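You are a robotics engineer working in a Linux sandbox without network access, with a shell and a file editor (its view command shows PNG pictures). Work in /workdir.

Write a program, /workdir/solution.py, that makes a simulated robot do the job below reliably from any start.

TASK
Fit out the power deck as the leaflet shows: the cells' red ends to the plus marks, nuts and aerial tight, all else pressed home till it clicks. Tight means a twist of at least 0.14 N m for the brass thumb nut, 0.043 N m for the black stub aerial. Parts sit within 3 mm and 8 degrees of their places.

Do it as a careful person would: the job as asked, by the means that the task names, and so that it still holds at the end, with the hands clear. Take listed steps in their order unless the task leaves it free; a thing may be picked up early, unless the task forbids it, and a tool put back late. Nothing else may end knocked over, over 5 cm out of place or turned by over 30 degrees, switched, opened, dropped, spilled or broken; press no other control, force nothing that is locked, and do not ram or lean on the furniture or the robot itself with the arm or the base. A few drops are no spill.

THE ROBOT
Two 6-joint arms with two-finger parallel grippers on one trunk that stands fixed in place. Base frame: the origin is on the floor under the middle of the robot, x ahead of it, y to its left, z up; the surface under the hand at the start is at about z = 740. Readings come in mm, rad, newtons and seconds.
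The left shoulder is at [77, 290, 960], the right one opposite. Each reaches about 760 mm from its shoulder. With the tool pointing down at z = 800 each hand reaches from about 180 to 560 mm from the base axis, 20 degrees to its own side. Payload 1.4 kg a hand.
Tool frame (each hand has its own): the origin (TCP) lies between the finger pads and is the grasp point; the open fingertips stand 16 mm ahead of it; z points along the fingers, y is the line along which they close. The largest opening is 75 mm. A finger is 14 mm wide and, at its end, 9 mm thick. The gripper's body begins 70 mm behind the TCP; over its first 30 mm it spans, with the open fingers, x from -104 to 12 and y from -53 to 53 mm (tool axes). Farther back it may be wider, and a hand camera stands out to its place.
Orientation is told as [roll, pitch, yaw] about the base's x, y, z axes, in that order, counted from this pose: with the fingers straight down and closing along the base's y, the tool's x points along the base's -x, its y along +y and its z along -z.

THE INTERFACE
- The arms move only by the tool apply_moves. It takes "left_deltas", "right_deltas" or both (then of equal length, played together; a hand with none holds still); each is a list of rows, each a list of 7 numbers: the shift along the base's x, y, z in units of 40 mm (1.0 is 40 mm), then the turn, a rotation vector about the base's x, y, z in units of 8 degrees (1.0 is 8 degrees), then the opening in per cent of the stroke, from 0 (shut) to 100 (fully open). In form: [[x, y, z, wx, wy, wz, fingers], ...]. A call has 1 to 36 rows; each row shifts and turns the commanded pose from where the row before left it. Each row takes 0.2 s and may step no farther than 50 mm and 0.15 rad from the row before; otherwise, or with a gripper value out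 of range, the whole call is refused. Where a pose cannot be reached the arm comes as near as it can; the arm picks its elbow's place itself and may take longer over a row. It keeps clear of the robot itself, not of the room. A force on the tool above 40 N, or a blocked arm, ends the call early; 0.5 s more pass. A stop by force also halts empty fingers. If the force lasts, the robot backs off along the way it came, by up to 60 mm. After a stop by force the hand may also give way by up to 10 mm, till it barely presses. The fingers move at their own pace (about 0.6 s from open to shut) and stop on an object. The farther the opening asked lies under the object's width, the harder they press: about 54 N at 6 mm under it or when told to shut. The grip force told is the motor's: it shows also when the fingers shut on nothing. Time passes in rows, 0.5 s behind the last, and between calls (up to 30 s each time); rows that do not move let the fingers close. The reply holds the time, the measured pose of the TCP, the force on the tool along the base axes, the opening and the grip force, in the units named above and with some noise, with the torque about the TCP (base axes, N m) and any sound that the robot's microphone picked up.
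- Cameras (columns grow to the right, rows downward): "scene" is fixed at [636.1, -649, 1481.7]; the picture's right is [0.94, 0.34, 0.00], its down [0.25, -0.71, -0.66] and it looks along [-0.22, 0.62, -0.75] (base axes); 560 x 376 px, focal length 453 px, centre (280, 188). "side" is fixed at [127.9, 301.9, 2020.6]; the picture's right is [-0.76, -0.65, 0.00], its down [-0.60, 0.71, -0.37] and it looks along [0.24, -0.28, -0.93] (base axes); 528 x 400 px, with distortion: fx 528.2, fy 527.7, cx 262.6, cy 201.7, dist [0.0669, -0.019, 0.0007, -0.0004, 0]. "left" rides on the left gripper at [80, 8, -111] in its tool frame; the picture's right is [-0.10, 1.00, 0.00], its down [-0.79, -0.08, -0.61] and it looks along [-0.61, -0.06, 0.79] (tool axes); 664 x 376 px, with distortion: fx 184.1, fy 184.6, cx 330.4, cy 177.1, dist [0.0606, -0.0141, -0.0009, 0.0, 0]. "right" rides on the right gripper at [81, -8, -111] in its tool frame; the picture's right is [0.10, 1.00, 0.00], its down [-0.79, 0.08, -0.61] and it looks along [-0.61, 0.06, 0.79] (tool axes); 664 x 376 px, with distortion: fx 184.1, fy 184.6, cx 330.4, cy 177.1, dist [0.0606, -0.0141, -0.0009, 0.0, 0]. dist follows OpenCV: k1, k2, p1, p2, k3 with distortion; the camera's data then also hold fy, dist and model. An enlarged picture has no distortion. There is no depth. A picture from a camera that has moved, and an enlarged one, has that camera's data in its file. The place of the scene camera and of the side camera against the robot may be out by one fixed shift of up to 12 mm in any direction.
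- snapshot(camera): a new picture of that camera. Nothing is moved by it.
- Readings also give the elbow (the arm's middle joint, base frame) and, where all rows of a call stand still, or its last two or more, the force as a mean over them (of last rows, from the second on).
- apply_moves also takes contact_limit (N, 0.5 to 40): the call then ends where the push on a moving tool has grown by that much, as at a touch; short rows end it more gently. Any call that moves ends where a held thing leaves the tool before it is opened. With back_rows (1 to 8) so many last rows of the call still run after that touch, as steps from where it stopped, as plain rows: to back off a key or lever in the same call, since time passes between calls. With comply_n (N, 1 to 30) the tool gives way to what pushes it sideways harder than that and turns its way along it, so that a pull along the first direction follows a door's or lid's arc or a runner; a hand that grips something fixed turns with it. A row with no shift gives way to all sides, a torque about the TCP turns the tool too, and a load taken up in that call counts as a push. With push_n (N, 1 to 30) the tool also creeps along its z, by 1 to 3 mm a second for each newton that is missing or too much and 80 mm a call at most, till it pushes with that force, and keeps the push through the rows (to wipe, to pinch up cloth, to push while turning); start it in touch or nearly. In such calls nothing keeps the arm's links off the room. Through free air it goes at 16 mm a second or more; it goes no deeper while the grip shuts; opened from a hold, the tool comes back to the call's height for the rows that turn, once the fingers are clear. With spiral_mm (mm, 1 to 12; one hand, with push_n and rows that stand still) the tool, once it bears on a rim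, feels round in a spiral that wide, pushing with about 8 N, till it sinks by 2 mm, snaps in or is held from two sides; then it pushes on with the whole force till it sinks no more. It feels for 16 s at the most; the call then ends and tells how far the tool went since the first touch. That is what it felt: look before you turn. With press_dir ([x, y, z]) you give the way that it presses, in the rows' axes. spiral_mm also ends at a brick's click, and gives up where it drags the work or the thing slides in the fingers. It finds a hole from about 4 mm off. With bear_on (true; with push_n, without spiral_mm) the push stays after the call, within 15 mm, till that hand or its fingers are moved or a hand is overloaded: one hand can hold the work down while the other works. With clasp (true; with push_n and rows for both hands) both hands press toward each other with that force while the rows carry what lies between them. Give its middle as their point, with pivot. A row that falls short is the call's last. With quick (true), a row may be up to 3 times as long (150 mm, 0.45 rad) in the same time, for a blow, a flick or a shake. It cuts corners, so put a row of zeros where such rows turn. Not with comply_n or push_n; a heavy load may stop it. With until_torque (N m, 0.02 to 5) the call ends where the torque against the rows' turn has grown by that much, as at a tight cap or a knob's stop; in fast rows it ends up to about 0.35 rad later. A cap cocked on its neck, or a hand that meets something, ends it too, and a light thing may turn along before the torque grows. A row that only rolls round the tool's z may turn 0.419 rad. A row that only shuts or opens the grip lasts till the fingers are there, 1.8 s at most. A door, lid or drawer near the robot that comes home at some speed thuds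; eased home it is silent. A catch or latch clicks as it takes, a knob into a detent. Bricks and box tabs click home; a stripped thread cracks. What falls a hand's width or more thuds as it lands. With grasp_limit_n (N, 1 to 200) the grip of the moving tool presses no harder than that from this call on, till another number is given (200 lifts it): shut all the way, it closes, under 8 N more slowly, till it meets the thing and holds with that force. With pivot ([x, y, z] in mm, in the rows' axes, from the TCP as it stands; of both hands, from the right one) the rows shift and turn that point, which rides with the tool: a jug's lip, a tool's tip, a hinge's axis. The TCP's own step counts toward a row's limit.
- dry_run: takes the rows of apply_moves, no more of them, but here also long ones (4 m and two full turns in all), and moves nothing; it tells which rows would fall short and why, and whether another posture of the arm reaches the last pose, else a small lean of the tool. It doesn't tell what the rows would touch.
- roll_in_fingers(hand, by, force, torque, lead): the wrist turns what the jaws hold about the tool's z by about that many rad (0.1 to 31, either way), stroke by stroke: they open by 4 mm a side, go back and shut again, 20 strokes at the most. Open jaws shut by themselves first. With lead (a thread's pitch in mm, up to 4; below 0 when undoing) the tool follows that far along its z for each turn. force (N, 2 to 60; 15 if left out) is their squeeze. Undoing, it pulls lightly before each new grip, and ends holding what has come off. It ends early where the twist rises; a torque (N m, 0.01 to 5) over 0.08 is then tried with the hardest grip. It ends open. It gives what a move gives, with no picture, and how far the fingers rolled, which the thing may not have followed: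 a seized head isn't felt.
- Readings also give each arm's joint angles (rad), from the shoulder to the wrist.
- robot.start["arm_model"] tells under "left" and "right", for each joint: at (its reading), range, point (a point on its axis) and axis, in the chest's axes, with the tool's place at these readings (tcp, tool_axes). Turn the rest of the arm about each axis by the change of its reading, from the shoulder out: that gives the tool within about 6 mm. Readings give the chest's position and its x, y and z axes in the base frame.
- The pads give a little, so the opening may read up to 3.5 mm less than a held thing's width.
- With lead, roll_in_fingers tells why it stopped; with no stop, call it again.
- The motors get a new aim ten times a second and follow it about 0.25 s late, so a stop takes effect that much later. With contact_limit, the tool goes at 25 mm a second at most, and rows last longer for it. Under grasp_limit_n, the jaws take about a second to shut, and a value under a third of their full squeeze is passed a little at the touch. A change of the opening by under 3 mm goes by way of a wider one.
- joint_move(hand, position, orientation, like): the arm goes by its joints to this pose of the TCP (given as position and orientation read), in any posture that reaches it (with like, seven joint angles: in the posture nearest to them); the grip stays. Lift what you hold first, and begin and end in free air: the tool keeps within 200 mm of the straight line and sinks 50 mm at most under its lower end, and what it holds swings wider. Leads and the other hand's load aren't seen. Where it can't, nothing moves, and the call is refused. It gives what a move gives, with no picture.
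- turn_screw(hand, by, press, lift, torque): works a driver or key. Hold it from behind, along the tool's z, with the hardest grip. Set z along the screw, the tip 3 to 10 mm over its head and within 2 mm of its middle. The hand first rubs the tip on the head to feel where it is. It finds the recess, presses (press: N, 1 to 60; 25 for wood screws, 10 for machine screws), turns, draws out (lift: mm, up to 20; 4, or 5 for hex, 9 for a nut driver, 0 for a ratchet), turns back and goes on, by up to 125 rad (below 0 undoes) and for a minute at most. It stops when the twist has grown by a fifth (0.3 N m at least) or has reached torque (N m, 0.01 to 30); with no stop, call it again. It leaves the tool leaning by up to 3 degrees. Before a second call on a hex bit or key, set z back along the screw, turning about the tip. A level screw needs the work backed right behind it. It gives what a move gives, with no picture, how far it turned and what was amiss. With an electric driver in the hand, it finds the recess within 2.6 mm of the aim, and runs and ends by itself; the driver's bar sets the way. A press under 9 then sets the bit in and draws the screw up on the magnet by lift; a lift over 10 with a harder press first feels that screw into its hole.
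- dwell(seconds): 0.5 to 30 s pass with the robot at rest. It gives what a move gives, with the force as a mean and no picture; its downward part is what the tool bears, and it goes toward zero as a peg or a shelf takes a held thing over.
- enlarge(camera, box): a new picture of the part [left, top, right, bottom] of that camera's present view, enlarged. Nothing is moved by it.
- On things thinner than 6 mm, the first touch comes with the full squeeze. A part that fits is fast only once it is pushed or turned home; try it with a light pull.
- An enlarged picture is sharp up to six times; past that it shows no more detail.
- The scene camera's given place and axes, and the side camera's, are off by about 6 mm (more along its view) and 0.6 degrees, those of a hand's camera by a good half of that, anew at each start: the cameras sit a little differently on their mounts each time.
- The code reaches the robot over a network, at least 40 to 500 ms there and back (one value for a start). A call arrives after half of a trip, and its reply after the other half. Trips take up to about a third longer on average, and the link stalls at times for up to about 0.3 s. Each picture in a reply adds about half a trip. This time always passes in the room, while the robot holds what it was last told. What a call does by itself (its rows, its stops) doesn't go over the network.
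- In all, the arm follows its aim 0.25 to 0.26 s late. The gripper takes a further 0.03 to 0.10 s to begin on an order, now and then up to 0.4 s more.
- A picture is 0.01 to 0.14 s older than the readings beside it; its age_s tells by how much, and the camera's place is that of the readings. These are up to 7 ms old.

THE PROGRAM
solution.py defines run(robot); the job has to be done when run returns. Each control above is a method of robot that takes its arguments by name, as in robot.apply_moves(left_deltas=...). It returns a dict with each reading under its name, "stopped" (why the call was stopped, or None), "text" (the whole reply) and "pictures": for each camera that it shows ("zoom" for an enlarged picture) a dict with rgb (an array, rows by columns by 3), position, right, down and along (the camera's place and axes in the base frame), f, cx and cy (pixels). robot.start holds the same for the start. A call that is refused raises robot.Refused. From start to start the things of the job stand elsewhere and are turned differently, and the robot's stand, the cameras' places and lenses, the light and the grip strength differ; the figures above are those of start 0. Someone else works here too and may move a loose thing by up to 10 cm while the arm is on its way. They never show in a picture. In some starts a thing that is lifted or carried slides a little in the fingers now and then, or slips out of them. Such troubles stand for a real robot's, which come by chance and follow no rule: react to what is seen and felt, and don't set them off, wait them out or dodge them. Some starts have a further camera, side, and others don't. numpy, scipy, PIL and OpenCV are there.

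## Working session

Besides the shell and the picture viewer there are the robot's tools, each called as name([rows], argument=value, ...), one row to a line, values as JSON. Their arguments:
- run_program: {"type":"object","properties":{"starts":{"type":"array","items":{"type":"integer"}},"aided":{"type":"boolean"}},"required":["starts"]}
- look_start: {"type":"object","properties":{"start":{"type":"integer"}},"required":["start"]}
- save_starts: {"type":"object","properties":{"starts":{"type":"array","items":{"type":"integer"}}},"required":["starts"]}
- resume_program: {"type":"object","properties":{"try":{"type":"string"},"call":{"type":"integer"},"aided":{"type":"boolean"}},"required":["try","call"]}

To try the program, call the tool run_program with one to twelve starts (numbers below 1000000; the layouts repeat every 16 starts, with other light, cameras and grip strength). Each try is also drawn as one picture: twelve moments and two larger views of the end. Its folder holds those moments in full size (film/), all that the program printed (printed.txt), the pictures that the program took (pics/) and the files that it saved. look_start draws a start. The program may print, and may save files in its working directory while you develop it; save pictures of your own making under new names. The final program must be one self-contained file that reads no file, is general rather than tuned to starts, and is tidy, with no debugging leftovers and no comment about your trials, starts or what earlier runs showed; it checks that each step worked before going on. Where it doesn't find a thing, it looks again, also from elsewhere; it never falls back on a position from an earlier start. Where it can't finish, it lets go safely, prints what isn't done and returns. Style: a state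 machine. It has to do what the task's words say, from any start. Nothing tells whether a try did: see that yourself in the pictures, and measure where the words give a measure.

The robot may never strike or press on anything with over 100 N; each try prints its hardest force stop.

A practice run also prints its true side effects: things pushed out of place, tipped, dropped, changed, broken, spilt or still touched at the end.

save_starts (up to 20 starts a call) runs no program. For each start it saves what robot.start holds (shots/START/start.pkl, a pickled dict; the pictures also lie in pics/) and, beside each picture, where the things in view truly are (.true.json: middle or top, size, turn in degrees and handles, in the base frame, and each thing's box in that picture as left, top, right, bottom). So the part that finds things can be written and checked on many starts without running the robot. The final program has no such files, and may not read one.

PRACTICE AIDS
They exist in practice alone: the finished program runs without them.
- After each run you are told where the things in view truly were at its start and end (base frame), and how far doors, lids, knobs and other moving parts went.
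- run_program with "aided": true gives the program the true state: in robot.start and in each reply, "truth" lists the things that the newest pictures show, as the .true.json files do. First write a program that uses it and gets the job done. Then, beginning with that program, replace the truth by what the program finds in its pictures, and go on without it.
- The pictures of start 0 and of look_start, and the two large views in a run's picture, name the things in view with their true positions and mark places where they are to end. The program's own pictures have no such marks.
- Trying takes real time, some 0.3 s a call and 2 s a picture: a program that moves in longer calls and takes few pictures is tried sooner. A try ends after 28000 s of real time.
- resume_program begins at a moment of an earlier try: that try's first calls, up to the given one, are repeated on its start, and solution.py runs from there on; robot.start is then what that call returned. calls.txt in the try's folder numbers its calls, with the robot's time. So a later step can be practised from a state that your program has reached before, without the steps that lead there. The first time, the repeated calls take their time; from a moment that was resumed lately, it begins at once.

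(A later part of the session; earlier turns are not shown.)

```bash
cd /workdir && cat src/e_kit.py src/f_arm.py
```

```text
# ---------------------------------------------------------------------------
# The kit. Each part's frame has its origin under its middle and lies parallel
# to the deck's once the part is seated. The deck's origin is on its plate,
# with x toward the arming socket and y toward the board's side.
# ---------------------------------------------------------------------------

DECK_Z = TABLE_Z + 8


def deck_solids():
    faint = dict(rounding=0.4, trust=0.45)
    solids = [box(0, 0, 220, 100, -4, 0, CREAM, 0.4), box(0, 0, 256, 110, -8, -4, SLATE, **faint)]
    for s in (1, -1):
        solids += [box(0, s * 52.8, 24, 5.2, -4, 3.2, SLATE, **faint), box(s * 112.8, 0, 5.2, 16, -4, 3.2, SLATE, **faint),
                   spot(s * 122, 0, 7, -3.5, STEEL, 0.3), patch(-23, s * 17, 9, 9, 0.05, RED),
                   box(-88, s * 39.7, 15.4, 15.4, 0, 23.6, CREAM, **faint), box(-66, s * 17, 56, 10, 0, 4.3, CREAM, **faint),
                   cylinder(-88, s * 39.7, 3.8, 21.6, 29.4, BRASS, 1.2, sides=12, crease=0)]
        for t in (1, -1):
            solids += [box(t * 103.8, s * 52.8, 14.5, 5.2, -4, 3.2, SLATE, **faint),
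                       box(t * 112.8, s * 45.8, 5.2, 19.2, -4, 3.2, SLATE, **faint),
                       box(-66 + t * 35.05, s * 17, 3.3, 18, 0, 19.8, CREAM, **faint)]
            solids += [box(-66 + t * 24, s * 17 + u * 10.9, 5.8, 2.9, 0, 16, CREAM, **faint) for u in (1, -1)]
    solids += [cylinder(x, y, 8, 0, 8, CREAM, sides=16, **faint) for x, y in ((-6, 41), (46, 41), (98, 41), (46, 0))]
    for x in (-6, 98):
        solids += [cylinder(x, 0, 10, 0, 8, CREAM, sides=16, **faint), cylinder(x, 0, 4.8, 8, 16.5, STEEL, sides=12, **faint)]
    solids += [cylinder(x, -33, 3.8, -1, 5.7, BRASS, 1.0, sides=12, crease=0) for x in (20, 40)]
    return solids + socket(74, -33, 19.35, 12.35, 0, 7, YELLOW, 2.3, 1.0)


def board_solids():
    solids = [box(0, 0, 119.9, 57.9, 0, 1.7, GREEN), cylinder(52, 18, 7.7, 1.7, 10.5, SLATE, 0.4, sides=16)]
    solids += [spot(x, -19, 6, 1.7, SLATE) for x in (-52, 52)]
    for x, y, width, depth in ((-44, 14, 15.7, 21.7), (-14, 14, 15.7, 21.7), (26, 14, 27.3, 17.3), (22, -17, 17.3, 15.3)):
        solids += socket(x, y, width, depth, 1.7, 8.75, BLACK, 2.3, 1.15)
    for x, colour in ((-26, RED), (-4, BLUE)):
        solids += socket(x, -16, 7.8, 20.8, 1.7, 8.7, colour, 2.8, 1.5)
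    return solids


def nut_solids():
    return [cylinder(0, 0, 22.2, 9.3, 17.7, BRASS, 0.4, sides=32), cylinder(0, 0, 10.8, 0, 9.8, BRASS, 0.4),
            spot(0, 0, 5.8, 17.7, BLACK, 0.7)]


def cell_solids():
    lying = pose([0, 0, 9], rot_y(90 * DEG))
    return [s.placed(lying) for s in (cylinder(0, 0, 18, -32.4, 30.6, TEAL, 0.4, sides=32),
                                      cylinder(0, 0, 18.1, 19.4, 30.5, RED, sides=32, crease=1),
                                      cylinder(0, 0, 6, 29.6, 32.4, STEEL, sides=12, trust=0.3))]


def clamp_solids():
    return [box(0, 0, 16, 94, 0, 10.6, ORANGE, 0.7)]


def charger_solids():
    return [box(0, 0, 22, 12, 0, 7.4, BLACK), box(0, 0, 31.8, 21.9, 7.4, 8.8, GREEN),
            box(9.45, 0, 14.7, 13.9, 8.8, 16.1, STEEL, 0.6), box(-8, 0, 10, 10, 8.8, 15.5, SLATE, 1.5)]


def driver_solids():
    return [box(0, 0, 10, 16, 0, 7.4, BLACK), box(0, 0, 16, 21.9, 7.4, 8.8, PURPLE),
            box(0, 0, 13.9, 13.9, 8.8, 9.6, STEEL, trust=0.4),
            *[box(i * 3.2, 0, 1.1, 13.9, 9.3, 19.9, STEEL, trust=0.6) for i in range(-2, 3)]]


def relay_solids():
    return [box(0, 0, 12, 10, 0, 7.5, BLACK), box(0, 0, 17.8, 15.8, 7.2, 25, BLACK, 0.9)]


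def fuse_solids(colour):
    return [box(0, 0, 5.4, 18.9, 7.1, 19.5, colour, 0.6), *[box(0, y, 0.8, 5, 0, 7.4, STEEL) for y in (-4.75, 4.75)]]


def receiver_solids():
    return [box(0, 0, 36, 22, 0, 15.1, GREY, 1.6), cylinder(9, 0, 5.8, 14, 20.1, BRASS, 0.7, sides=16),
            patch(-8, 0, 16, 14, 15.15, WHITE)]


def link_solids():
    around, rings = np.arange(8) * math.pi / 4, []
    for a, z in [(0, 20), *[(a, 26.8) for a in np.linspace(0, math.pi, 7)], (math.pi, 20)]:
        radius = 4.55 + 1.8 * np.cos(around)
        rings.append(np.c_[radius * math.cos(a), 1.8 * np.sin(around), z + radius * math.sin(a)])
    return [box(0, 0, 14, 7, 0, 7.5, YELLOW), box(0, 0, 18.9, 11.9, 7.2, 20.8, YELLOW, 1.0),
            *[Solid(a, b, RED, smooth=True, trust=0.4, crease=0) for a, b in zip(rings, rings[1:])]]


def aerial_solids():
    return [cylinder(0, 0, 14.4, 0, 8.5, BRASS, 0.3, crease=0.6), cylinder(0, 0, 13.8, 8.5, 22.8, BLACK, crease=0),
            cylinder(0, 0, 13.8, 22.8, 31.3, BLACK, top=5.3, crease=0),
            cylinder(0, 0, 5.6, 30.3, 62.6, BLACK, 0.6, top=4.65, sides=12, crease=0)]


def stand_solids():
    return [box(0, 0, 124, 63.5, 0, 8, GREY), *[patch(x, 0, 2, 15, 8, BLACK) for x in (20, 48)],
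            *[box(x, y, 6, 3, 8, 12, GREY, trust=0.4) for x in (-50, -6) for y in (-27.8, -8.1, 8.1, 27.8)]]


def rest_solids():
    return [box(x, 0, 8, 64, 0, 10, WOOD) for x in (-36, 36)]


def finger_solids(gap):
    """Both fingers in the tool's frame."""
    solids = []
    for s in (1, -1):
        rings = [[(x, s * (gap / 2 + y), z) for x, y in ((back, inner), (front, inner), (front, outer), (back, outer))]
                 for z, front, back, inner, outer in ((16, 6.2, -4.9, -0.4, 1.95), (-13, 7.2, -30.2, 0.15, 6.8),
                                                      (-48, 8.3, -61.2, 2, 21), (-64, 9, -102, 2, 23))]
        solids += [Solid(a, b, SLATE, crease=0) for a, b in zip(rings, rings[1:])]
    return solids


@functools.lru_cache(None)
def gripper(gap):
    """The fingers, the gripper's body, the wrist and the camera on its rod, in the tool's frame."""
    return Shape(finger_solids(gap) + [box(-46, 0, 116, 110, -105, -64, SLATE), box(-44, 0, 70, 80, -210, -100, SLATE),
                                       box(90, 0, 30, 46, -138, -112, SLATE), box(35, 0, 100, 30, -150, -128, SLATE)], 8)


class Kind:
    """A kind of thing: its shape, how it lies about, and where the fingers can pinch it.

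    `fold` is how often a turn about z brings it back to itself (0: always). A pinch is the axis along which the
    fingers close, and the middle and size of the box that they close on. Above `floor` a seated part is free to grip.
    """

    def __init__(self, name, solids, fold, pinches=(), floor=0.0, lying=None, raised=0.0):
        self.name, self.shape, self.fold, self.floor = name, Shape(solids, 0.8), fold, floor
        self.pinches = [(axis, np.array(middle, float), np.array(size, float)) for axis, middle, size in pinches]
        low, high = self.shape.corners.min(0), self.shape.corners.max(0)
        self.middle, self.radius = (low + high) / 2, norm(high - low) / 2
        self.symmetries = [pose(turn=rot_z(k * 2 * math.pi / (fold or 24))) for k in range(fold or 24)]
        self.usual = self.posture(np.eye(3) if lying is None else lying, raised)

    def posture(self, turn, raised=0.0):
        rest = pose(-turn @ self.middle, turn)
        rest[2, 3] += raised - min(apply(rest, s.rings)[..., 2].min() - s.rounding for s in self.shape.solids)
        fold = self.fold if abs(turn[2, 2]) > 0.99 else 1
        count = math.ceil(max(24, 1.25 * self.radius) / fold) if fold else 1
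        return Posture(self.shape, rest, np.arange(count) * 2 * math.pi / count / (fold or 1))


X, Y = 0, 1
ON_SIDE = rot_y(90 * DEG)
DECK = Kind('deck', deck_solids(), 1)
STAND = Kind('stand', stand_solids(), 1)
REST = Kind('board rest', rest_solids(), 2)
BOARD = Kind('board', board_solids(), 1, [(Y, (22, -1, 5.2), (17, 47.3, 7))], 1.7, raised=10)
NUT = Kind('thumb nut', nut_solids(), 0, [(Y, (0, 0, 13.5), (5, 22.2, 8.4))], 6)
CELL = Kind('cell', cell_solids(), 1, [(Y, (0, 0, 9), (24, 18, 7))], 2)
CLAMP = Kind('clamp', clamp_solids(), 2, [(X, (0, 0, 5.3), (16, 24, 10))], 0.5)
CHARGER = Kind('charger', charger_solids(), 1, [(Y, (7, 0, 12.4), (10, 13.9, 7)), (X, (1.9, 0, 12.2), (29.8, 9, 6.4))], 8.8)
DRIVER = Kind('driver', driver_solids(), 2, [(X, (0, 0, 14.6), (13.9, 13.9, 10.5)), (Y, (0, 0, 14.6), (13.9, 13.9, 10.5))], 8.8)
RELAY = Kind('relay', relay_solids(), 2, [(axis, (0, 0, 16), (17.8, 15.8, 17)) for axis in (X, Y)], 8)
RED_FUSE, BLUE_FUSE = (Kind(name, fuse_solids(colour), 2, [(axis, (0, 0, 13.3), (5.4, 18.9, 12.4)) for axis in (X, Y)], 7, ON_SIDE)
                       for name, colour in (('red fuse', RED), ('blue fuse', BLUE)))
RECEIVER = Kind('receiver', receiver_solids(), 1, [(Y, (0, 0, 7.5), (20, 22, 12)), (X, (0, 0, 7.5), (36, 18, 12))], 2)
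LINK = Kind('arming link', link_solids(), 2, [(axis, (0, 0, 14), (18.9, 11.9, 12)) for axis in (Y, X)], 7.5)
AERIAL = Kind('aerial', aerial_solids(), 0, [(Y, (0, 0, 14.5), (4, 13.8, 14))], 8.5)

# The leaflet, step by step: what goes where on the deck
ON_BOARD = np.array([46, 19, 9.7])
LEAFLET = [[(BOARD, (46, 19, 8))],
           [(NUT, (-6, 0, 9.7)), (NUT, (98, 0, 9.7))],
           [(CELL, (-66, 17, 4.3)), (CELL, (-66, -17, 4.3))],
           [(CLAMP, (-88, 0, 23.6))],
           [(CHARGER, ON_BOARD + (26, 14, 0)), (DRIVER, ON_BOARD + (-44, 14, 0)), (DRIVER, ON_BOARD + (-14, 14, 0))],
           [(BLUE_FUSE, ON_BOARD + (-4, -16, 0)), (RED_FUSE, ON_BOARD + (-26, -16, 0)), (RELAY, ON_BOARD + (22, -17, 0))],
           [(RECEIVER, (30, -33, 0))],
           [(LINK, (74, -33, 0)), (AERIAL, (39, -33, 15.1))]]


# ---------------------------------------------------------------------------
# The arms. The motors' readings are some degrees off, so each arm learns its
# own errors from its pictures of the deck; all other code uses true poses.
# ---------------------------------------------------------------------------

class ArmModel:
    """Where the tool and its camera truly are at given joint readings."""

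    FOOT, OFFSET, SAG, PLAY, MOUNT = slice(0, 6), slice(6, 12), slice(12, 16), slice(16, 22), slice(22, 28)
    SPREAD = np.r_[25, 25, 12, 1 * DEG, 1 * DEG, 3 * DEG, [2 * DEG] * 6, [1.5 * DEG] * 4,
                   [0.08 * DEG] * 6, 3, 3, 6, [0.35 * DEG] * 3]

    def __init__(self, kinematics, told_mount):
        self.kinematics, self.told_mount = kinematics, told_mount
        self.errors = np.zeros(len(self.SPREAD))
        self.covariance = np.diag(self.SPREAD ** 2)
        self.sightings = []

    @property
    def foot(self):
        at = pose(self.kinematics.points[0])
        return at @ twist(self.errors[self.FOOT]) @ inv(at)

    @property
    def mount(self):
        """The camera's pose in the tool's frame."""
        return self.told_mount @ twist(self.errors[self.MOUNT])

    def loads(self, q):
        """About what torque the arm's own weight puts on joints 2 to 5."""
        tool, points, axes = self.kinematics.frames(q)
        weights = np.array([1, 1, 0.6, 1]) / 1000
        middles = np.array([(points[1] + points[2]) / 2, (points[2] + points[3]) / 2, points[4], apply(tool, [0, 0, -100])])
        return np.array([axes[j] @ np.cross(weights[j - 1:] @ (middles[j - 1:] - points[j]), [0, 0, -1]) for j in range(1, 5)])

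    def bend(self, q, sense):
        return self.errors[self.OFFSET] + self.errors[self.PLAY] * sense + np.r_[0, self.errors[self.SAG] * self.loads(q), 0]

    def tool(self, q, sense):
        return self.foot @ self.kinematics.forward(q + self.bend(q, sense))

    def joints(self, tool, sense):
        """The readings at which the tool is truly at this pose; None if it is out of reach."""
        true = self.kinematics.inverse(inv(self.foot) @ tool)
        return None if true is None else true - self.bend(true - self.bend(true, sense), sense)

    def margin(self, tool):
        """How far the nearest joint is from its end at this pose; negative if out of reach."""
        true = self.kinematics.inverse(inv(self.foot) @ tool)
        return -1.0 if true is None else self.kinematics.margin(true - self.errors[self.OFFSET])

    def predict(self, q, sense, where):
        """A thing's pose in the camera's frame and its derivative by the errors; q is None for the tool's own fingers."""
        slopes = np.zeros((6, len(self.SPREAD)))
        if q is None:
            seen = inv(self.mount) @ where
        else:
            tool, points, axes = self.kinematics.frames(q + self.bend(q, sense))
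            camera = self.foot @ tool @ self.mount
            seen, points, axes = inv(camera) @ where, apply(self.foot, points), axes @ self.foot[:3, :3].T
            joints = np.vstack([np.cross(axes, where[:3, 3] - points).T, axes.T])
            slopes[:, self.FOOT] = motion_at(where[:3, 3] - points[0])
            slopes[:, self.OFFSET], slopes[:, self.PLAY] = joints, joints * sense
            slopes[:, self.SAG] = joints[:, 1:5] * self.loads(q)
            slopes = np.kron(np.eye(2), camera[:3, :3].T) @ slopes
        slopes[:, self.MOUNT] = motion_at(seen[:3, 3])
        return seen, -slopes

    def learn(self, q, sense, where, seen, covariance):
        """Take in that a thing at `where` showed at `seen`, and solve for the errors again."""
        self.sightings.append((q, sense, where, seen, np.linalg.inv(covariance)))
        for width in (1e4, 100, 15) if len(self.sightings) < 12 else (15,):
            information, pull = np.diag(self.SPREAD ** -2), -self.errors / self.SPREAD ** 2
            for q, sense, where, seen, weight in self.sightings:
                expected, slopes = self.predict(q, sense, where)
                miss = difference(expected, seen)
                weighted = slopes.T @ weight / (1 + miss @ weight @ miss / width)
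                information, pull = information + weighted @ slopes, pull + weighted @ miss
            self.covariance = np.linalg.inv(information)
            self.errors = self.errors + self.covariance @ pull


class Blocked(Exception):
    """An arm did not get where it was sent."""


class Hand:
    """One arm with its gripper and camera."""

    STROKE = 75.0
    GAP_SCALE = 1.015

    def __init__(self, robot, side):
        self.robot, self.side = robot, side
        self.kinematics = Kinematics(robot.start, side)
        self.lens = robot.start['pictures'][side]
        self.turned_at = np.array(robot.start[side + '_joint angles'])[JOINTS]
        self.sense, self.opening, self.aim = np.zeros(6), self.STROKE, None
        self.note(robot.start)
        self.model = ArmModel(self.kinematics, inv(self.reading) @ Picture(self.lens).told)

    def note(self, reply, aim=None):
        """Take in a reply. `aim` is the commanded pose, where the call has left it known."""
        self.reply, self.gap = reply, reply[self.side + '_finger_gap']
        self.force = np.array(reply[self.side + '_contact_force'])
        self.reading = tool_pose(reply[self.side + '_position'], reply[self.side + '_orientation'])
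        self.q = self.kinematics.inverse(self.reading)
        if self.q is None:
            self.q = np.array(reply[self.side + '_joint angles'])[JOINTS]
        turned = np.abs(self.q - self.turned_at) > 0.004
        self.sense = np.where(turned, np.sign(self.q - self.turned_at), self.sense)
        self.turned_at = np.where(turned, self.q, self.turned_at)
        lag = np.full(6, np.inf) if aim is None else difference(aim, self.reading)
        self.aim = moved(aim, 0.25 * lag) if norm(lag[:3]) < 3 and norm(lag[3:]) < 1.5 * DEG else self.reading
        return reply

    @property
    def tool(self):
        return self.model.tool(self.q, self.sense)

    @property
    def camera(self):
        return self.tool @ self.model.mount

    def play(self, steps, rest=0, **options):
        """Send steps of the commanded pose (mm and rad, in base axes), then `rest` rows that stand still."""
        percent = float(np.clip(100 * self.opening / self.STROKE, 0, 100))
        steps = [*steps, *np.zeros((rest, 6))]
        for first in range(0, len(steps), 36):
            batch = steps[first:first + 36]
            rows = [[*(step[:3] / 40).tolist(), *(step[3:] / (8 * DEG)).tolist(), percent] for step in batch]
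            reply = self.robot.apply_moves(**{self.side + '_deltas': rows}, **options)
            self.note(reply, None if reply['stopped'] or 'push_n' in options else functools.reduce(moved, batch, self.aim))
            if reply['stopped']:
                break
        return reply

    def joints(self, tool):
        q = self.model.joints(tool, self.sense)
        if q is None:
            raise Blocked('a pose is out of reach')
        return q

    def follow(self, joints, **options):
        """Play a path given as joint readings, from where the arm is."""
        poses = [self.aim] + [self.kinematics.forward(q) for q in joints]
        return self.play([difference(a, b) for a, b in zip(poses, poses[1:])], **options)

    def line(self, target, pace=20.0, **options):
        """Move straight to a pose, by at most `pace` mm a row."""
        start = self.tool
        way = difference(start, target)
        rows = math.ceil(max(norm(way[:3]) / pace, norm(way[3:]) / (pace * 0.005), 0.1))
        return self.follow([self.joints(moved(start, way * (i + 1) / rows)) for i in range(rows)], **options)

    def swing(self, target):
        """Move through free air to a pose, by the joints, easing in and out."""
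        end = self.joints(target)
        size = self.kinematics.length(self.q, end)
        rows = math.ceil(size * 1.5) + 1
        ease = (1 - np.cos(np.arange(1, rows + 1) * math.pi / rows)) / 2
        return self.follow([self.q + (end - self.q) * share for share in ease])

    def shift(self, by, pace=20.0, **options):
        """Shift the commanded pose, whatever the arm has done so far."""
        rows = max(1, math.ceil(norm(by) / pace))
        by = np.asarray(by, float) @ self.model.foot[:3, :3]
        return self.play([np.r_[by / rows, 0, 0, 0]] * rows, **options)

    def grip(self, opening, **options):
        self.opening = opening
        return self.play([], rest=1, **options)

    def look(self, point, zoom):
        """An enlarged picture from this hand's camera, centred on a point."""
        lens = self.lens
        matrix = np.array([[lens['f'], 0, lens['cx']], [0, lens.get('fy', lens['f']), lens['cy']], [0, 0, 1]])
        seen = apply(inv(self.camera), [point])
        middle = cv2.projectPoints(seen, np.zeros(3), np.zeros(3), matrix, np.array(lens.get('dist', [0.0] * 5)))[0].ravel()
        size = np.array(lens['rgb'].shape[1::-1])
        half = size / np.clip(zoom, 1.2, 6) / 2
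        middle = np.clip(middle, half, size - half)
        reply = self.robot.enlarge(camera=self.side, box=[*(middle - half).tolist(), *(middle + half).tolist()])
        return Picture(reply['pictures']['zoom'])

    def blockers(self):
        """What of the hand itself is in its camera's way."""
        into = inv(self.model.mount)
        return [(Shape(gripper(round(self.gap * self.GAP_SCALE)).solids[:8], 50), into, 1.5)]

    def sight(self, picture, shape, where, blockers=(), on_tool=False):
        """Match a shape whose true pose is known, and learn the arm's errors from it. Tells whether it matched."""
        q, common = (None, ([0.15, 0.3, 1.0], 0.5)) if on_tool else (self.q, (0.25, 0.08))
        guess, slopes = self.model.predict(q, self.sense, where)
        covariance = slopes @ self.model.covariance @ slopes.T + np.linalg.inv(spread(guess, 0.6, 0.2))
        fit = locate(picture, shape, guess, covariance, blockers)
        log('sight', self, fit, guess)  # dev
        if fit.score < 0.5 or fit.count < 60:
            return False
        self.model.learn(q, self.sense, where, fit.pose, fit.doubt(*common))
        return True
```

```bash
cd /workdir && cat src/g_find.py dev/e7.py dev/log.py dev/wrap.py dev/mk.sh dev/base.py dev/data.py dev/v.py dev/sheet.py
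```

```text
# ---------------------------------------------------------------------------
# Finding things
# ---------------------------------------------------------------------------

class Thing:
    """Something on the bench: its pose, the covariance of that, and how well it matched when last seen."""

    def __init__(self, kind, where, covariance=None, quality=1.0):
        self.kind, self.pose, self.covariance, self.quality = kind, where, covariance, quality

    @property
    def middle(self):
        return apply(self.pose, self.kind.middle)

    def near(self, other, margin=0.0):
        return norm(other.middle - self.middle) < other.kind.radius + self.kind.radius + margin

    def blocker(self, camera, margin=0.5):
        return self.kind.shape, inv(camera) @ self.pose, margin


class Match:
    """A thing fitted to a view near where it was thought to be."""

    def __init__(self, view, thing, others=()):
        shape, picture, axes = thing.kind.shape, view.picture, np.kron(np.eye(2), view.camera[:3, :3])
        blockers = view.blockers + [other.blocker(view.camera) for other in others if other.near(thing, 20)]
        guess, information = inv(view.camera) @ thing.pose, axes.T @ np.linalg.inv(thing.covariance) @ axes
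        self.fit = fit = Fit(picture, shape, guess, guess, information, blockers, (8, 5, 3), 300)
        self.thing, self.likeness, self.shown = Thing(thing.kind, view.camera @ fit.pose, thing.covariance, 0.0), 0.0, 0.0
        if fit.count < 30:
            return
        self.thing.covariance = axes @ np.linalg.inv(np.linalg.inv(fit.doubt(0.4, 0.5)) + information) @ axes.T
        surface, solids = shape.surface_from(inv(fit.pose)[:3, 3], 150)
        shown = view.at(view.free, apply(self.thing.pose, surface))
        colours = view.cues.likeness(shape.colours[solids], picture.sample(picture.pixels(apply(fit.pose, surface))[None])[0])
        self.inside, self.around = view.masks(thing.kind.shape, fit.pose)
        self.shown = picture.contains(picture.pixels(apply(fit.pose, surface)), 14).mean() * shown.mean() ** 0.5
        solid = min(1.0, 1.35 - view.bare.flat[self.inside].mean())
        self.likeness = fit.score ** 1.5 * min(1, 0.2 + colours[shown].sum() / max(shown.sum(), 1)) * self.shown * solid
        self.parts = fit.score, colours[shown].mean() if shown.any() else 0, self.shown  # dev

    def rate(self, explained):
        """The quality of the match: a thing also has to end where its shape does."""
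        if self.likeness:
            self.thing.quality = self.likeness * min(1.0, explained.flat[self.around].mean() + 0.05) ** 2
        return self.thing.quality


class View:
    """A picture of the bench from a known place, with masks of what is free to see and of the bare table."""

    def __init__(self, picture, camera, deck, blockers):
        self.picture, self.camera, self.blockers = picture, camera, blockers
        self.cues = Cues(picture, 2, 16, blockers)
        self.free = ~picture.covered(blockers)
        red, green, blue = np.moveaxis(cv2.medianBlur(picture.rgb.clip(0, 255).astype(np.uint8), 7).astype(np.float32), 2, 0)
        light = red + green + blue + 1
        warmth, plain = (red - blue) / light, np.abs(green / light - 0.33) < 0.04
        table_or_mat = plain & (((warmth > 0.08) & (warmth < 0.28)) | ((warmth < -0.13) & (warmth > -0.45)))
        light /= np.median(light[table_or_mat]) if table_or_mat.mean() > 0.02 else 350
        pixels = np.mgrid[:picture.size[1], :picture.size[0]][::-1].transpose(1, 2, 0)
        in_front = apply(inv(deck), ground(picture, camera, pixels))[..., 1] < 220
        bare = (table_or_mat & (light > 0.45)) | (plain & (np.abs(warmth) < 0.13) & (light > 1.05) & in_front)
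        _, labels, sizes, _ = cv2.connectedComponentsWithStats(bare.astype(np.uint8), connectivity=4)
        self.bare = bare & (sizes[labels, cv2.CC_STAT_AREA] > 2500)
        self.explained = self.bare | ~self.free

    def at(self, mask, points):
        """A mask's values where these points show; false outside the picture."""
        pixels = np.round(self.picture.pixels(apply(inv(self.camera), points))).astype(int)
        x, y = np.moveaxis(np.clip(pixels, 0, self.picture.size - 1), -1, 0)
        return self.picture.contains(pixels) & mask[y, x]

    def masks(self, shape, where):
        """The pixels of a shape and those of a narrow band round it, as flat indices."""
        inside = self.picture.covered([(shape, where, 0)]).astype(np.uint8)
        inner, outer = (cv2.dilate(inside, np.ones((2 * round(mm * self.picture.f / where[2, 3]) + 1,) * 2)) for mm in (2, 5))
        return np.flatnonzero(inside), np.flatnonzero(outer > inner)

    def explain(self, thing):
        self.explained |= self.picture.covered([thing.blocker(self.camera, 2.5)])

    def candidates(self, postures, doubt):
        """Rough matches of (kind, posture) pairs wherever the picture shows something not yet explained."""
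        picture, found = self.picture, []
        step = self.cues.shrink * (2 * self.cues.reach + 1)
        busy = cv2.blur((~self.explained).astype(np.float32), (step + 10, step + 10))
        for pixel in np.mgrid[step // 2:picture.size[0]:step, step // 3:picture.size[1]:step].reshape(2, -1).T:
            if busy[pixel[1], pixel[0]] < 0.01 or norm(ground(picture, self.camera, pixel) - self.camera[:3, 3]) > 800:
                continue
            for kind, posture in postures:
                score, where = posture.match(self.cues, self.camera, pixel)
                if score > 0.13:
                    found.append(Thing(kind, where, doubt(where), score))
        kept = []
        for thing in sorted(found, key=lambda thing: -thing.quality):
            rivals = [other for other in kept if norm(other.middle - thing.middle) < 0.8 * other.kind.radius]
            if not any(other.kind is thing.kind or other.quality > 3.5 * thing.quality for other in rivals):
                _, around = self.masks(thing.kind.shape, inv(self.camera) @ thing.pose)
                if len(around) and self.explained.flat[around].mean() > (0.1 if thing.quality > 0.35 else 0.45):
                    kept.append(thing)
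        return kept

    def find(self, postures, doubt):
        """The things that the picture shows, each pixel going to the best match."""
        matches, found = [Match(self, thing) for thing in self.candidates(postures, doubt)], []
        taken = np.zeros(self.free.size, bool)
        while matches:
            best = max(matches, key=lambda match: match.rate(self.explained))
            if best.thing.quality < 0.3:
                break
            best.thing.match = best  # dev
            found.append(best.thing)
            if best.thing.quality > 0.5:
                self.explain(best.thing)
            taken[best.inside] |= best.thing.kind is not STAND
            matches = [m for m in matches if m is not best and m.likeness and taken[m.inside].mean() < 0.4]
        return found
ROUGH_DECK=Posture(DECK,pose([0,0,8]),np.arange(48)*math.pi/24)
def find_deck(hands):
    for h in sorted(hands.values(),key=lambda h:abs(h.tool[1,3])):
        p=h.look(apply(h.tool,[-45,0,220]),1.3); cam=h.camera; cues=Cues(p,3,10,h.blockers()); res=[]
        for px in np.mgrid[30:p.size[0]:60,30:p.size[1]:60].reshape(2,-1).T:
            g=ground(p,cam,px)
            if min(norm((g-o.kinematics.foot)[:2]) for o in hands.values())<540 and g[0]>200: res.append(ROUGH_DECK.match(cues,cam,px))
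        res.sort(key=lambda r:-r[0]); log('rough',[(round(s,2),w[:2,3]) for s,w in res[:3] if s])
        for s,w in res[:2]:
            if not s: continue
            p=h.look(w[:3,3],norm(w[:3,3]-cam[:3,3])/184/0.75); fits=[]
            for flip in (0,math.pi):
                g=inv(h.camera)@w@pose(turn=rot_z(flip))
                fits.append(locate(p,DECK,g,np.linalg.inv(spread(g,15,[3,3,5])),h.blockers()))
            log('deck',[(round(f.score,2),f.count) for f in fits]); f=max(fits,key=lambda f:f.score)
            if f.score>0.55 and f.count>300:
                D=level(h.camera@f.pose,DECK_Z); h.model.learn(h.q,h.sense,D,f.pose,f.doubt(0.25,0.08)); log(D[:3,3],yaw_of(D)/DEG); return D
def viewpoint(hand,D,point,dist,roll=0):
    f=hand.kinematics.foot; best=None
    for back in (0,60,120,200,300,400):
      for side in (0,-120,120):
        for height in (1,1.3,1.6):
            away=unit(np.r_[(point-f)[:2],0]); eye=point-away*back+side*np.cross([0,0,1],away)+[0,0,dist*height]
            az=math.atan2(eye[1]-f[1],eye[0]-f[0]); v=(point-eye)@rot_z(az)
            tilt=np.clip(math.atan2(v[0],-v[2])-12*DEG*math.cos(roll),-10*DEG,50*DEG)
            R=rot_z(az)@rot_y(-tilt)@rot_z(roll)@TOOL_DOWN; T=pose(eye-R@hand.model.mount[:3,3],R)
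            cost=norm(v)**2/-v[2]
            if best and cost>=best[0]: continue
            pts=apply(T,gripper(10).corners)
            if apply(inv(D),pts)[:,1].max()<200 and pts[:,0].min()>170 and pts[:,2].min()>830 and hand.model.margin(T)>0.1: best=(cost,T)
    return best or (1e9,None)
def run(robot):
    hands={s:Hand(robot,s) for s in ('left','right')}
    def park(h):
        sg=1 if h.side=='left' else -1
        h.swing(pose([225,sg*430,1000],rot_z(sg*0.5)@TOOL_DOWN))
    D=find_deck(hands)
    if D is None: print('no deck'); return
    G=np.mgrid[180:800:30,-700:900:30].reshape(2,-1).T; G=np.c_[G,np.full(len(G),TABLE_Z)]
    L=apply(inv(D),G); dist={s:np.linalg.norm((G-h.kinematics.foot)[:,:2],axis=1) for s,h in hands.items()}
    todo=(np.linalg.norm(L[:,:2],axis=1)<480)&(np.minimum(*dist.values())<690)&(L[:,1]>-160)
    for h in hands.values(): park(h)
    for s,h in hands.items():
        h.opening=45; n=0
        for x,roll in ((0,0),(-45,-80),(45,-40),(-45,40),(45,80),(45,0)):
            p=apply(D,[x,0,5]); c,T=viewpoint(h,D,p,215,roll*DEG)
            if T is None: continue
            h.swing(T)
            if n==0:
                for g in (45,12):
                    h.grip(g); fs=finger_solids(h.gap*h.GAP_SCALE); h.sight(h.look(h.tool[:3,3],6),Shape(fs[:2]+fs[3:5],0.7),np.eye(4),on_tool=True)
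            n+=1; log('view',x,roll,c); h.sight(h.look(p,norm(p-h.camera[:3,3])/100),DECK,D,h.blockers())
        log('errors',h.model.errors/np.where(h.model.SPREAD>1,1,DEG))
        mine=dist[s]<=np.minimum(*dist.values())
        while (todo&mine).any():
            k=np.flatnonzero(todo&mine); k=k[np.argmin(L[k,1]*3+np.abs(L[k,0])*-1)]
            near=todo&(np.abs(L[:,0]-L[k,0])<280)&(np.abs(L[:,1]-L[k,1])<150); p=(G[near].min(0)+G[near].max(0))/2; p=p+(G[k]-p)*max(0,1-130/max(norm(G[k]-p),1))
            c,T=viewpoint(h,D,p,300); before=todo.sum()
            if T is not None:
                h.swing(T); pic=h.look(p,norm(p-h.camera[:3,3])/184/0.65); keep('survey',camera=h.camera,D=D,gap=h.gap,mount=h.model.mount)
                px=pic.pixels(apply(inv(h.camera),G)); ok=pic.contains(px,25); free=pic.free(h.blockers())
                ok[ok]=free[px[ok,1].astype(int),px[ok,0].astype(int)]>0; todo&=~ok
            todo[k]=False; log('survey',apply(inv(D),p),c,before-todo.sum(),todo.sum())
        rng=np.random.default_rng(1); h.opening=25
        for k in range(4):
            p=apply(D,[rng.uniform(-60,90),rng.uniform(-30,30),52]); f=h.kinematics.foot; az=math.atan2(p[1]-f[1],p[0]-f[0])
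            T=pose(p,rot_z(az+rng.uniform(-1.6,1.6))@TOOL_DOWN)
            if h.model.margin(shifted(T,[0,0,30]))<0.05: continue
            h.swing(shifted(T,[0,0,30])); out=[difference(shifted(T,[0,0,30]),h.tool)]
            for z in ((12,8,5,3,1,0) if k%2 else (0,0,0,0,0,0)):
                h.line(shifted(T,[0,0,z]),pace=8); out.append(difference(shifted(T,[0,0,z]),h.tool))
            log('settle',k,'\n',np.array([np.r_[o[:3],o[3:]/DEG] for o in out]),h.force)
            h.sight(h.look(apply(h.tool,[0,0,45]),4),DECK,D,h.blockers()); h.shift([0,0,30])
        h.opening=75; h.shift([0,0,60]); park(h)


# ---- development only ----
import pickle as _pickle, time as _time
np.set_printoptions(precision=2, suppress=True, linewidth=200)
_LOG = None; _R = [None]
def log(*a):
    global _LOG
    if _LOG is None: _LOG = open('dbg.txt', 'w', buffering=1)
    if a and isinstance(a[0], str) and a[0] == 'sight':
        _, h, fit, guess = a; d = difference(guess, fit.pose)
        if fit.count: d = motion_at(fit.pose[:3, :3] @ fit.outline.points.mean(0)) @ d
        a = ('sight', h.side, 'score %.2f' % fit.score, fit.count, d[:3], d[3:] / DEG)
    print(_R[0].n - 1 if _R[0] else '', *[round(x, 2) if isinstance(x, float) else x for x in a], file=_LOG)
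def keep(tag, **things):
    with open('keep.pkl', 'ab') as f: _pickle.dump((_R[0].n - 1, tag, things), f)
class Logged:
    def __init__(self, robot):
        self._r = robot; self.Refused = robot.Refused; self.start = robot.start; self.log = []; self.n = 0
        self.f = open('log.pkl', 'wb'); _R[0] = self
        self._put('start', {}, robot.start, 0)
    def _put(self, name, kw, r, dt):
        r2 = dict(r); r2['pictures'] = {c: {k: v for k, v in p.items() if k != 'rgb'} for c, p in r.get('pictures', {}).items()}
        _pickle.dump((self.n, name, kw, r2, dt), self.f); self.f.flush(); self.n += 1
    def __getattr__(self, name):
        def call(**kw):
            t = _time.time()
            r = getattr(self._r, name)(**kw)
            self._put(name, kw, r, _time.time() - t)
            return r
        return call
_run = run
def run(robot):
    import traceback
    try: _run(robot if isinstance(robot, Logged) else Logged(robot))
    except Exception as e: log(traceback.format_exc()); print('CRASH', repr(e)[:100])
    log('cpu', _time.process_time())
#!/bin/bash
# mk.sh [dev files...] : build solution.py from src (+ dev wrappers)
cd /workdir; cat src/[a-z]_*.py > solution.py; if [ $# -gt 0 ]; then cat dev/log.py "$@" >> solution.py; fi; python3 -m py_compile solution.py && wc -l solution.py
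exec(open('/workdir/dev/v.py').read())
import json,time
LAY={int(k):v for k,v in json.load(open('/workdir/dev/layouts.json')).items()}
DK={n:(380,40,-90) for n in range(16)}; DK.update({0:(380,-60,-90),3:(330,-10,-90),6:(330,-110,-90),9:(380,-110,-90),10:(330,-10,-90),12:(346,262,-45),15:(330,-10,-90)})
NAMES={'green main board':BOARD,'brass thumb nut':NUT,'teal round cell':CELL,'orange cell clamp':CLAMP,'finned motor driver':DRIVER,'green charger module':CHARGER,'red fuse':RED_FUSE,'blue fuse':BLUE_FUSE,'black relay':RELAY,'grey radio receiver':RECEIVER,'black stub aerial':AERIAL,'yellow arming link':LINK}
KINDS=list(NAMES.values())+[STAND]
def truth(run,D):
    n=int(run.split('start')[1])%16; x,y,a=DK[n]; M=D@inv(pose([x,y,748],rot_z(a*DEG)))
    return [(NAMES[t['name']],apply(M,t['centre'])) for t in LAY[n] if t['name'] in NAMES]

def survey_view(run,n,k,P,bal={}):
    side=P[n]['cam']
    if (run,side) not in bal:
        for n2,k2 in kept(run,'survey'):
            if P[n2]['cam']==side:
                g=white_balance(pic(P[n2]),DECK.shape,inv(k2['camera'])@k2['D'])
                if (g!=1).any(): bal[run,side]=g; print(run,side,g); break
    m=dict(P[n]['meta']); m['rgb']=rgb(P[n]); p=Picture(m,bal.get((run,side),1.0)); cam=k['camera']
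    return View(p,cam,k['D'],[(Shape(gripper(12).solids[:8],50),inv(k['mount']),1.5),(DECK.shape,inv(cam)@k['D'],1.0)])
import pickle,glob,re,json,cv2,numpy as np
def calls(run):
    out=[]
    with open(f'/workdir/runs/{run}/log.pkl','rb') as f:
        while True:
            try: out.append(pickle.load(f))
            except EOFError: break
    return out
def pictures(run):
    """dict call number -> dict(file, cam, meta, state(latest readings), truth)"""
    cs=calls(run); files=sorted((f for f in glob.glob(f'/workdir/runs/{run}/pics/*.png')),key=lambda f:(int(re.search(r'/(\d+)_[a-z]+.png',f).group(1)),f))
    start=[f for f in files if '/000_' in f]; files=[f for f in files if '/000_' not in f]
    n=sum(1 for c in cs[1:] if c[3]['pictures']); files=files[len(files)-n:] if len(files)>n else files
    out={}; state={}; i=0
    for n,name,kw,r,dt in cs:
        if 'left_position' in r: state=r
        if n>0 and r['pictures'] and i<len(files):
            (c,m),=r['pictures'].items()
            out[n]=dict(file=files[i],cam=kw.get('camera'),meta=m,state=state,truth=r.get('truth'),n=n,run=run); i+=1
    return out
def rgb(p): return cv2.imread(p['file'])[:,:,::-1].copy()
def sheet(ims,cols,out='/workdir/pics/m.png',labels=None,scale=1):
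    if scale!=1: ims=[cv2.resize(i,None,fx=scale,fy=scale,interpolation=cv2.INTER_AREA if scale<1 else cv2.INTER_CUBIC) for i in ims]
    h=max(i.shape[0] for i in ims); w=max(i.shape[1] for i in ims)
    W=np.zeros((h*((len(ims)+cols-1)//cols),w*cols,3),np.uint8)
    for k,i in enumerate(ims):
        y,x=(k//cols)*h,(k%cols)*w; W[y:y+i.shape[0],x:x+i.shape[1]]=i
        if labels: cv2.putText(W,str(labels[k]),(x+2,y+12),0,0.42,(255,255,0),1,cv2.LINE_AA)
    cv2.imwrite(out,W[:,:,::-1])
def kept(run,tag=None):
    out=[]
    with open(f'/workdir/runs/{run}/keep.pkl','rb') as f:
        while True:
            try: out.append(pickle.load(f))
            except EOFError: break
    return [(n,d) for n,t,d in out if tag in (None,t)]
import os; os.environ["OPENBLAS_NUM_THREADS"]="1"
import sys,glob
sys.path.insert(0,'/workdir/dev')
from data import *
for f in sorted(glob.glob('/workdir/src/[a-z]_*.py')): exec(compile(open(f).read(),f,'exec'))
np.set_printoptions(precision=2,suppress=True,linewidth=200)
def pic(p):
    m=dict(p['meta']); m['rgb']=rgb(p); return Picture(m)
def overlay(picture,items,scale=2,blockers=(),crop=None):
    im=cv2.resize(picture.rgb.astype(np.uint8),None,fx=scale,fy=scale,interpolation=cv2.INTER_CUBIC)
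    allp=[]
    for k,(shape,where) in enumerate(items):
        o=Outline(picture,shape,where,blockers,most=5000,border=0)
        if not len(o): continue
        _,px,_=o.project(where); allp.append(px)
        for (x,y),ol in zip((px+0.5)*scale-0.5,o.is_outline):
            cv2.circle(im,(int(x*16),int(y*16)),14,[(255,0,255),(0,255,0),(255,255,0)][k%3] if ol else (0,255,255),-1,cv2.LINE_AA,4)
    if crop and allp:
        c=((allp[0].min(0)+allp[0].max(0))/2*scale).astype(int); h=int(crop*scale/2)
        x=int(np.clip(c[0]-h,0,max(0,im.shape[1]-2*h))); y=int(np.clip(c[1]-h,0,max(0,im.shape[0]-2*h))); im=im[y:y+2*h,x:x+2*h]
    return im
def rectify(picture,where,z,x0,x1,y0,y1,s=5,grid=10):
    xs=np.arange(x0,x1,1/s); ys=np.arange(y1,y0,-1/s); X,Y=np.meshgrid(xs,ys)
    px=picture.pixels(apply(where,np.stack([X,Y,np.full_like(X,z)],-1)))
    im=cv2.remap(picture.rgb,px.astype(np.float32),None,cv2.INTER_CUBIC).clip(0,255).astype(np.uint8)
    if grid:
        for x in range(int(np.ceil(x0/grid)*grid),int(x1),grid):
            for y in range(int(np.ceil(y0/grid)*grid),int(y1),grid): cv2.circle(im,(int((x-x0)*s),int((y1-y)*s)),1,(255,0,255),-1)
            if x%20==0: cv2.putText(im,str(x),(int((x-x0)*s)-8,im.shape[0]-3),0,0.35,(255,255,0),1)
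        for y in range(int(np.ceil(y0/20)*20),int(y1),20): cv2.putText(im,str(y),(0,int((y1-y)*s)+4),0,0.35,(255,255,0),1)
    return im
def dbg(run):
    out=[]
    for l in open(f'/workdir/runs/{run}/dbg.txt'):
        if l[0].isdigit(): out.append((int(l.split()[0]),l.split()[1],l))
    return out
import sys
sys.path.insert(0,'/workdir/dev')
from data import *
run,cols,cw,ch,sc=sys.argv[1],int(sys.argv[2]),int(sys.argv[3]),int(sys.argv[4]),float(sys.argv[5])
P=pictures(run); ns=[]
for a in sys.argv[6:]:
    if '-' in a: x,y=a.split('-'); ns+=[n for n in range(int(x),int(y)+1) if n in P]
    else: ns.append(int(a))
ims=[]
for n in ns:
    im=rgb(P[n]); y,x=max(0,(im.shape[0]-ch)//2),max(0,(im.shape[1]-cw)//2); ims.append(im[y:y+ch,x:x+cw])
sheet(ims,cols,labels=ns,scale=sc)
```

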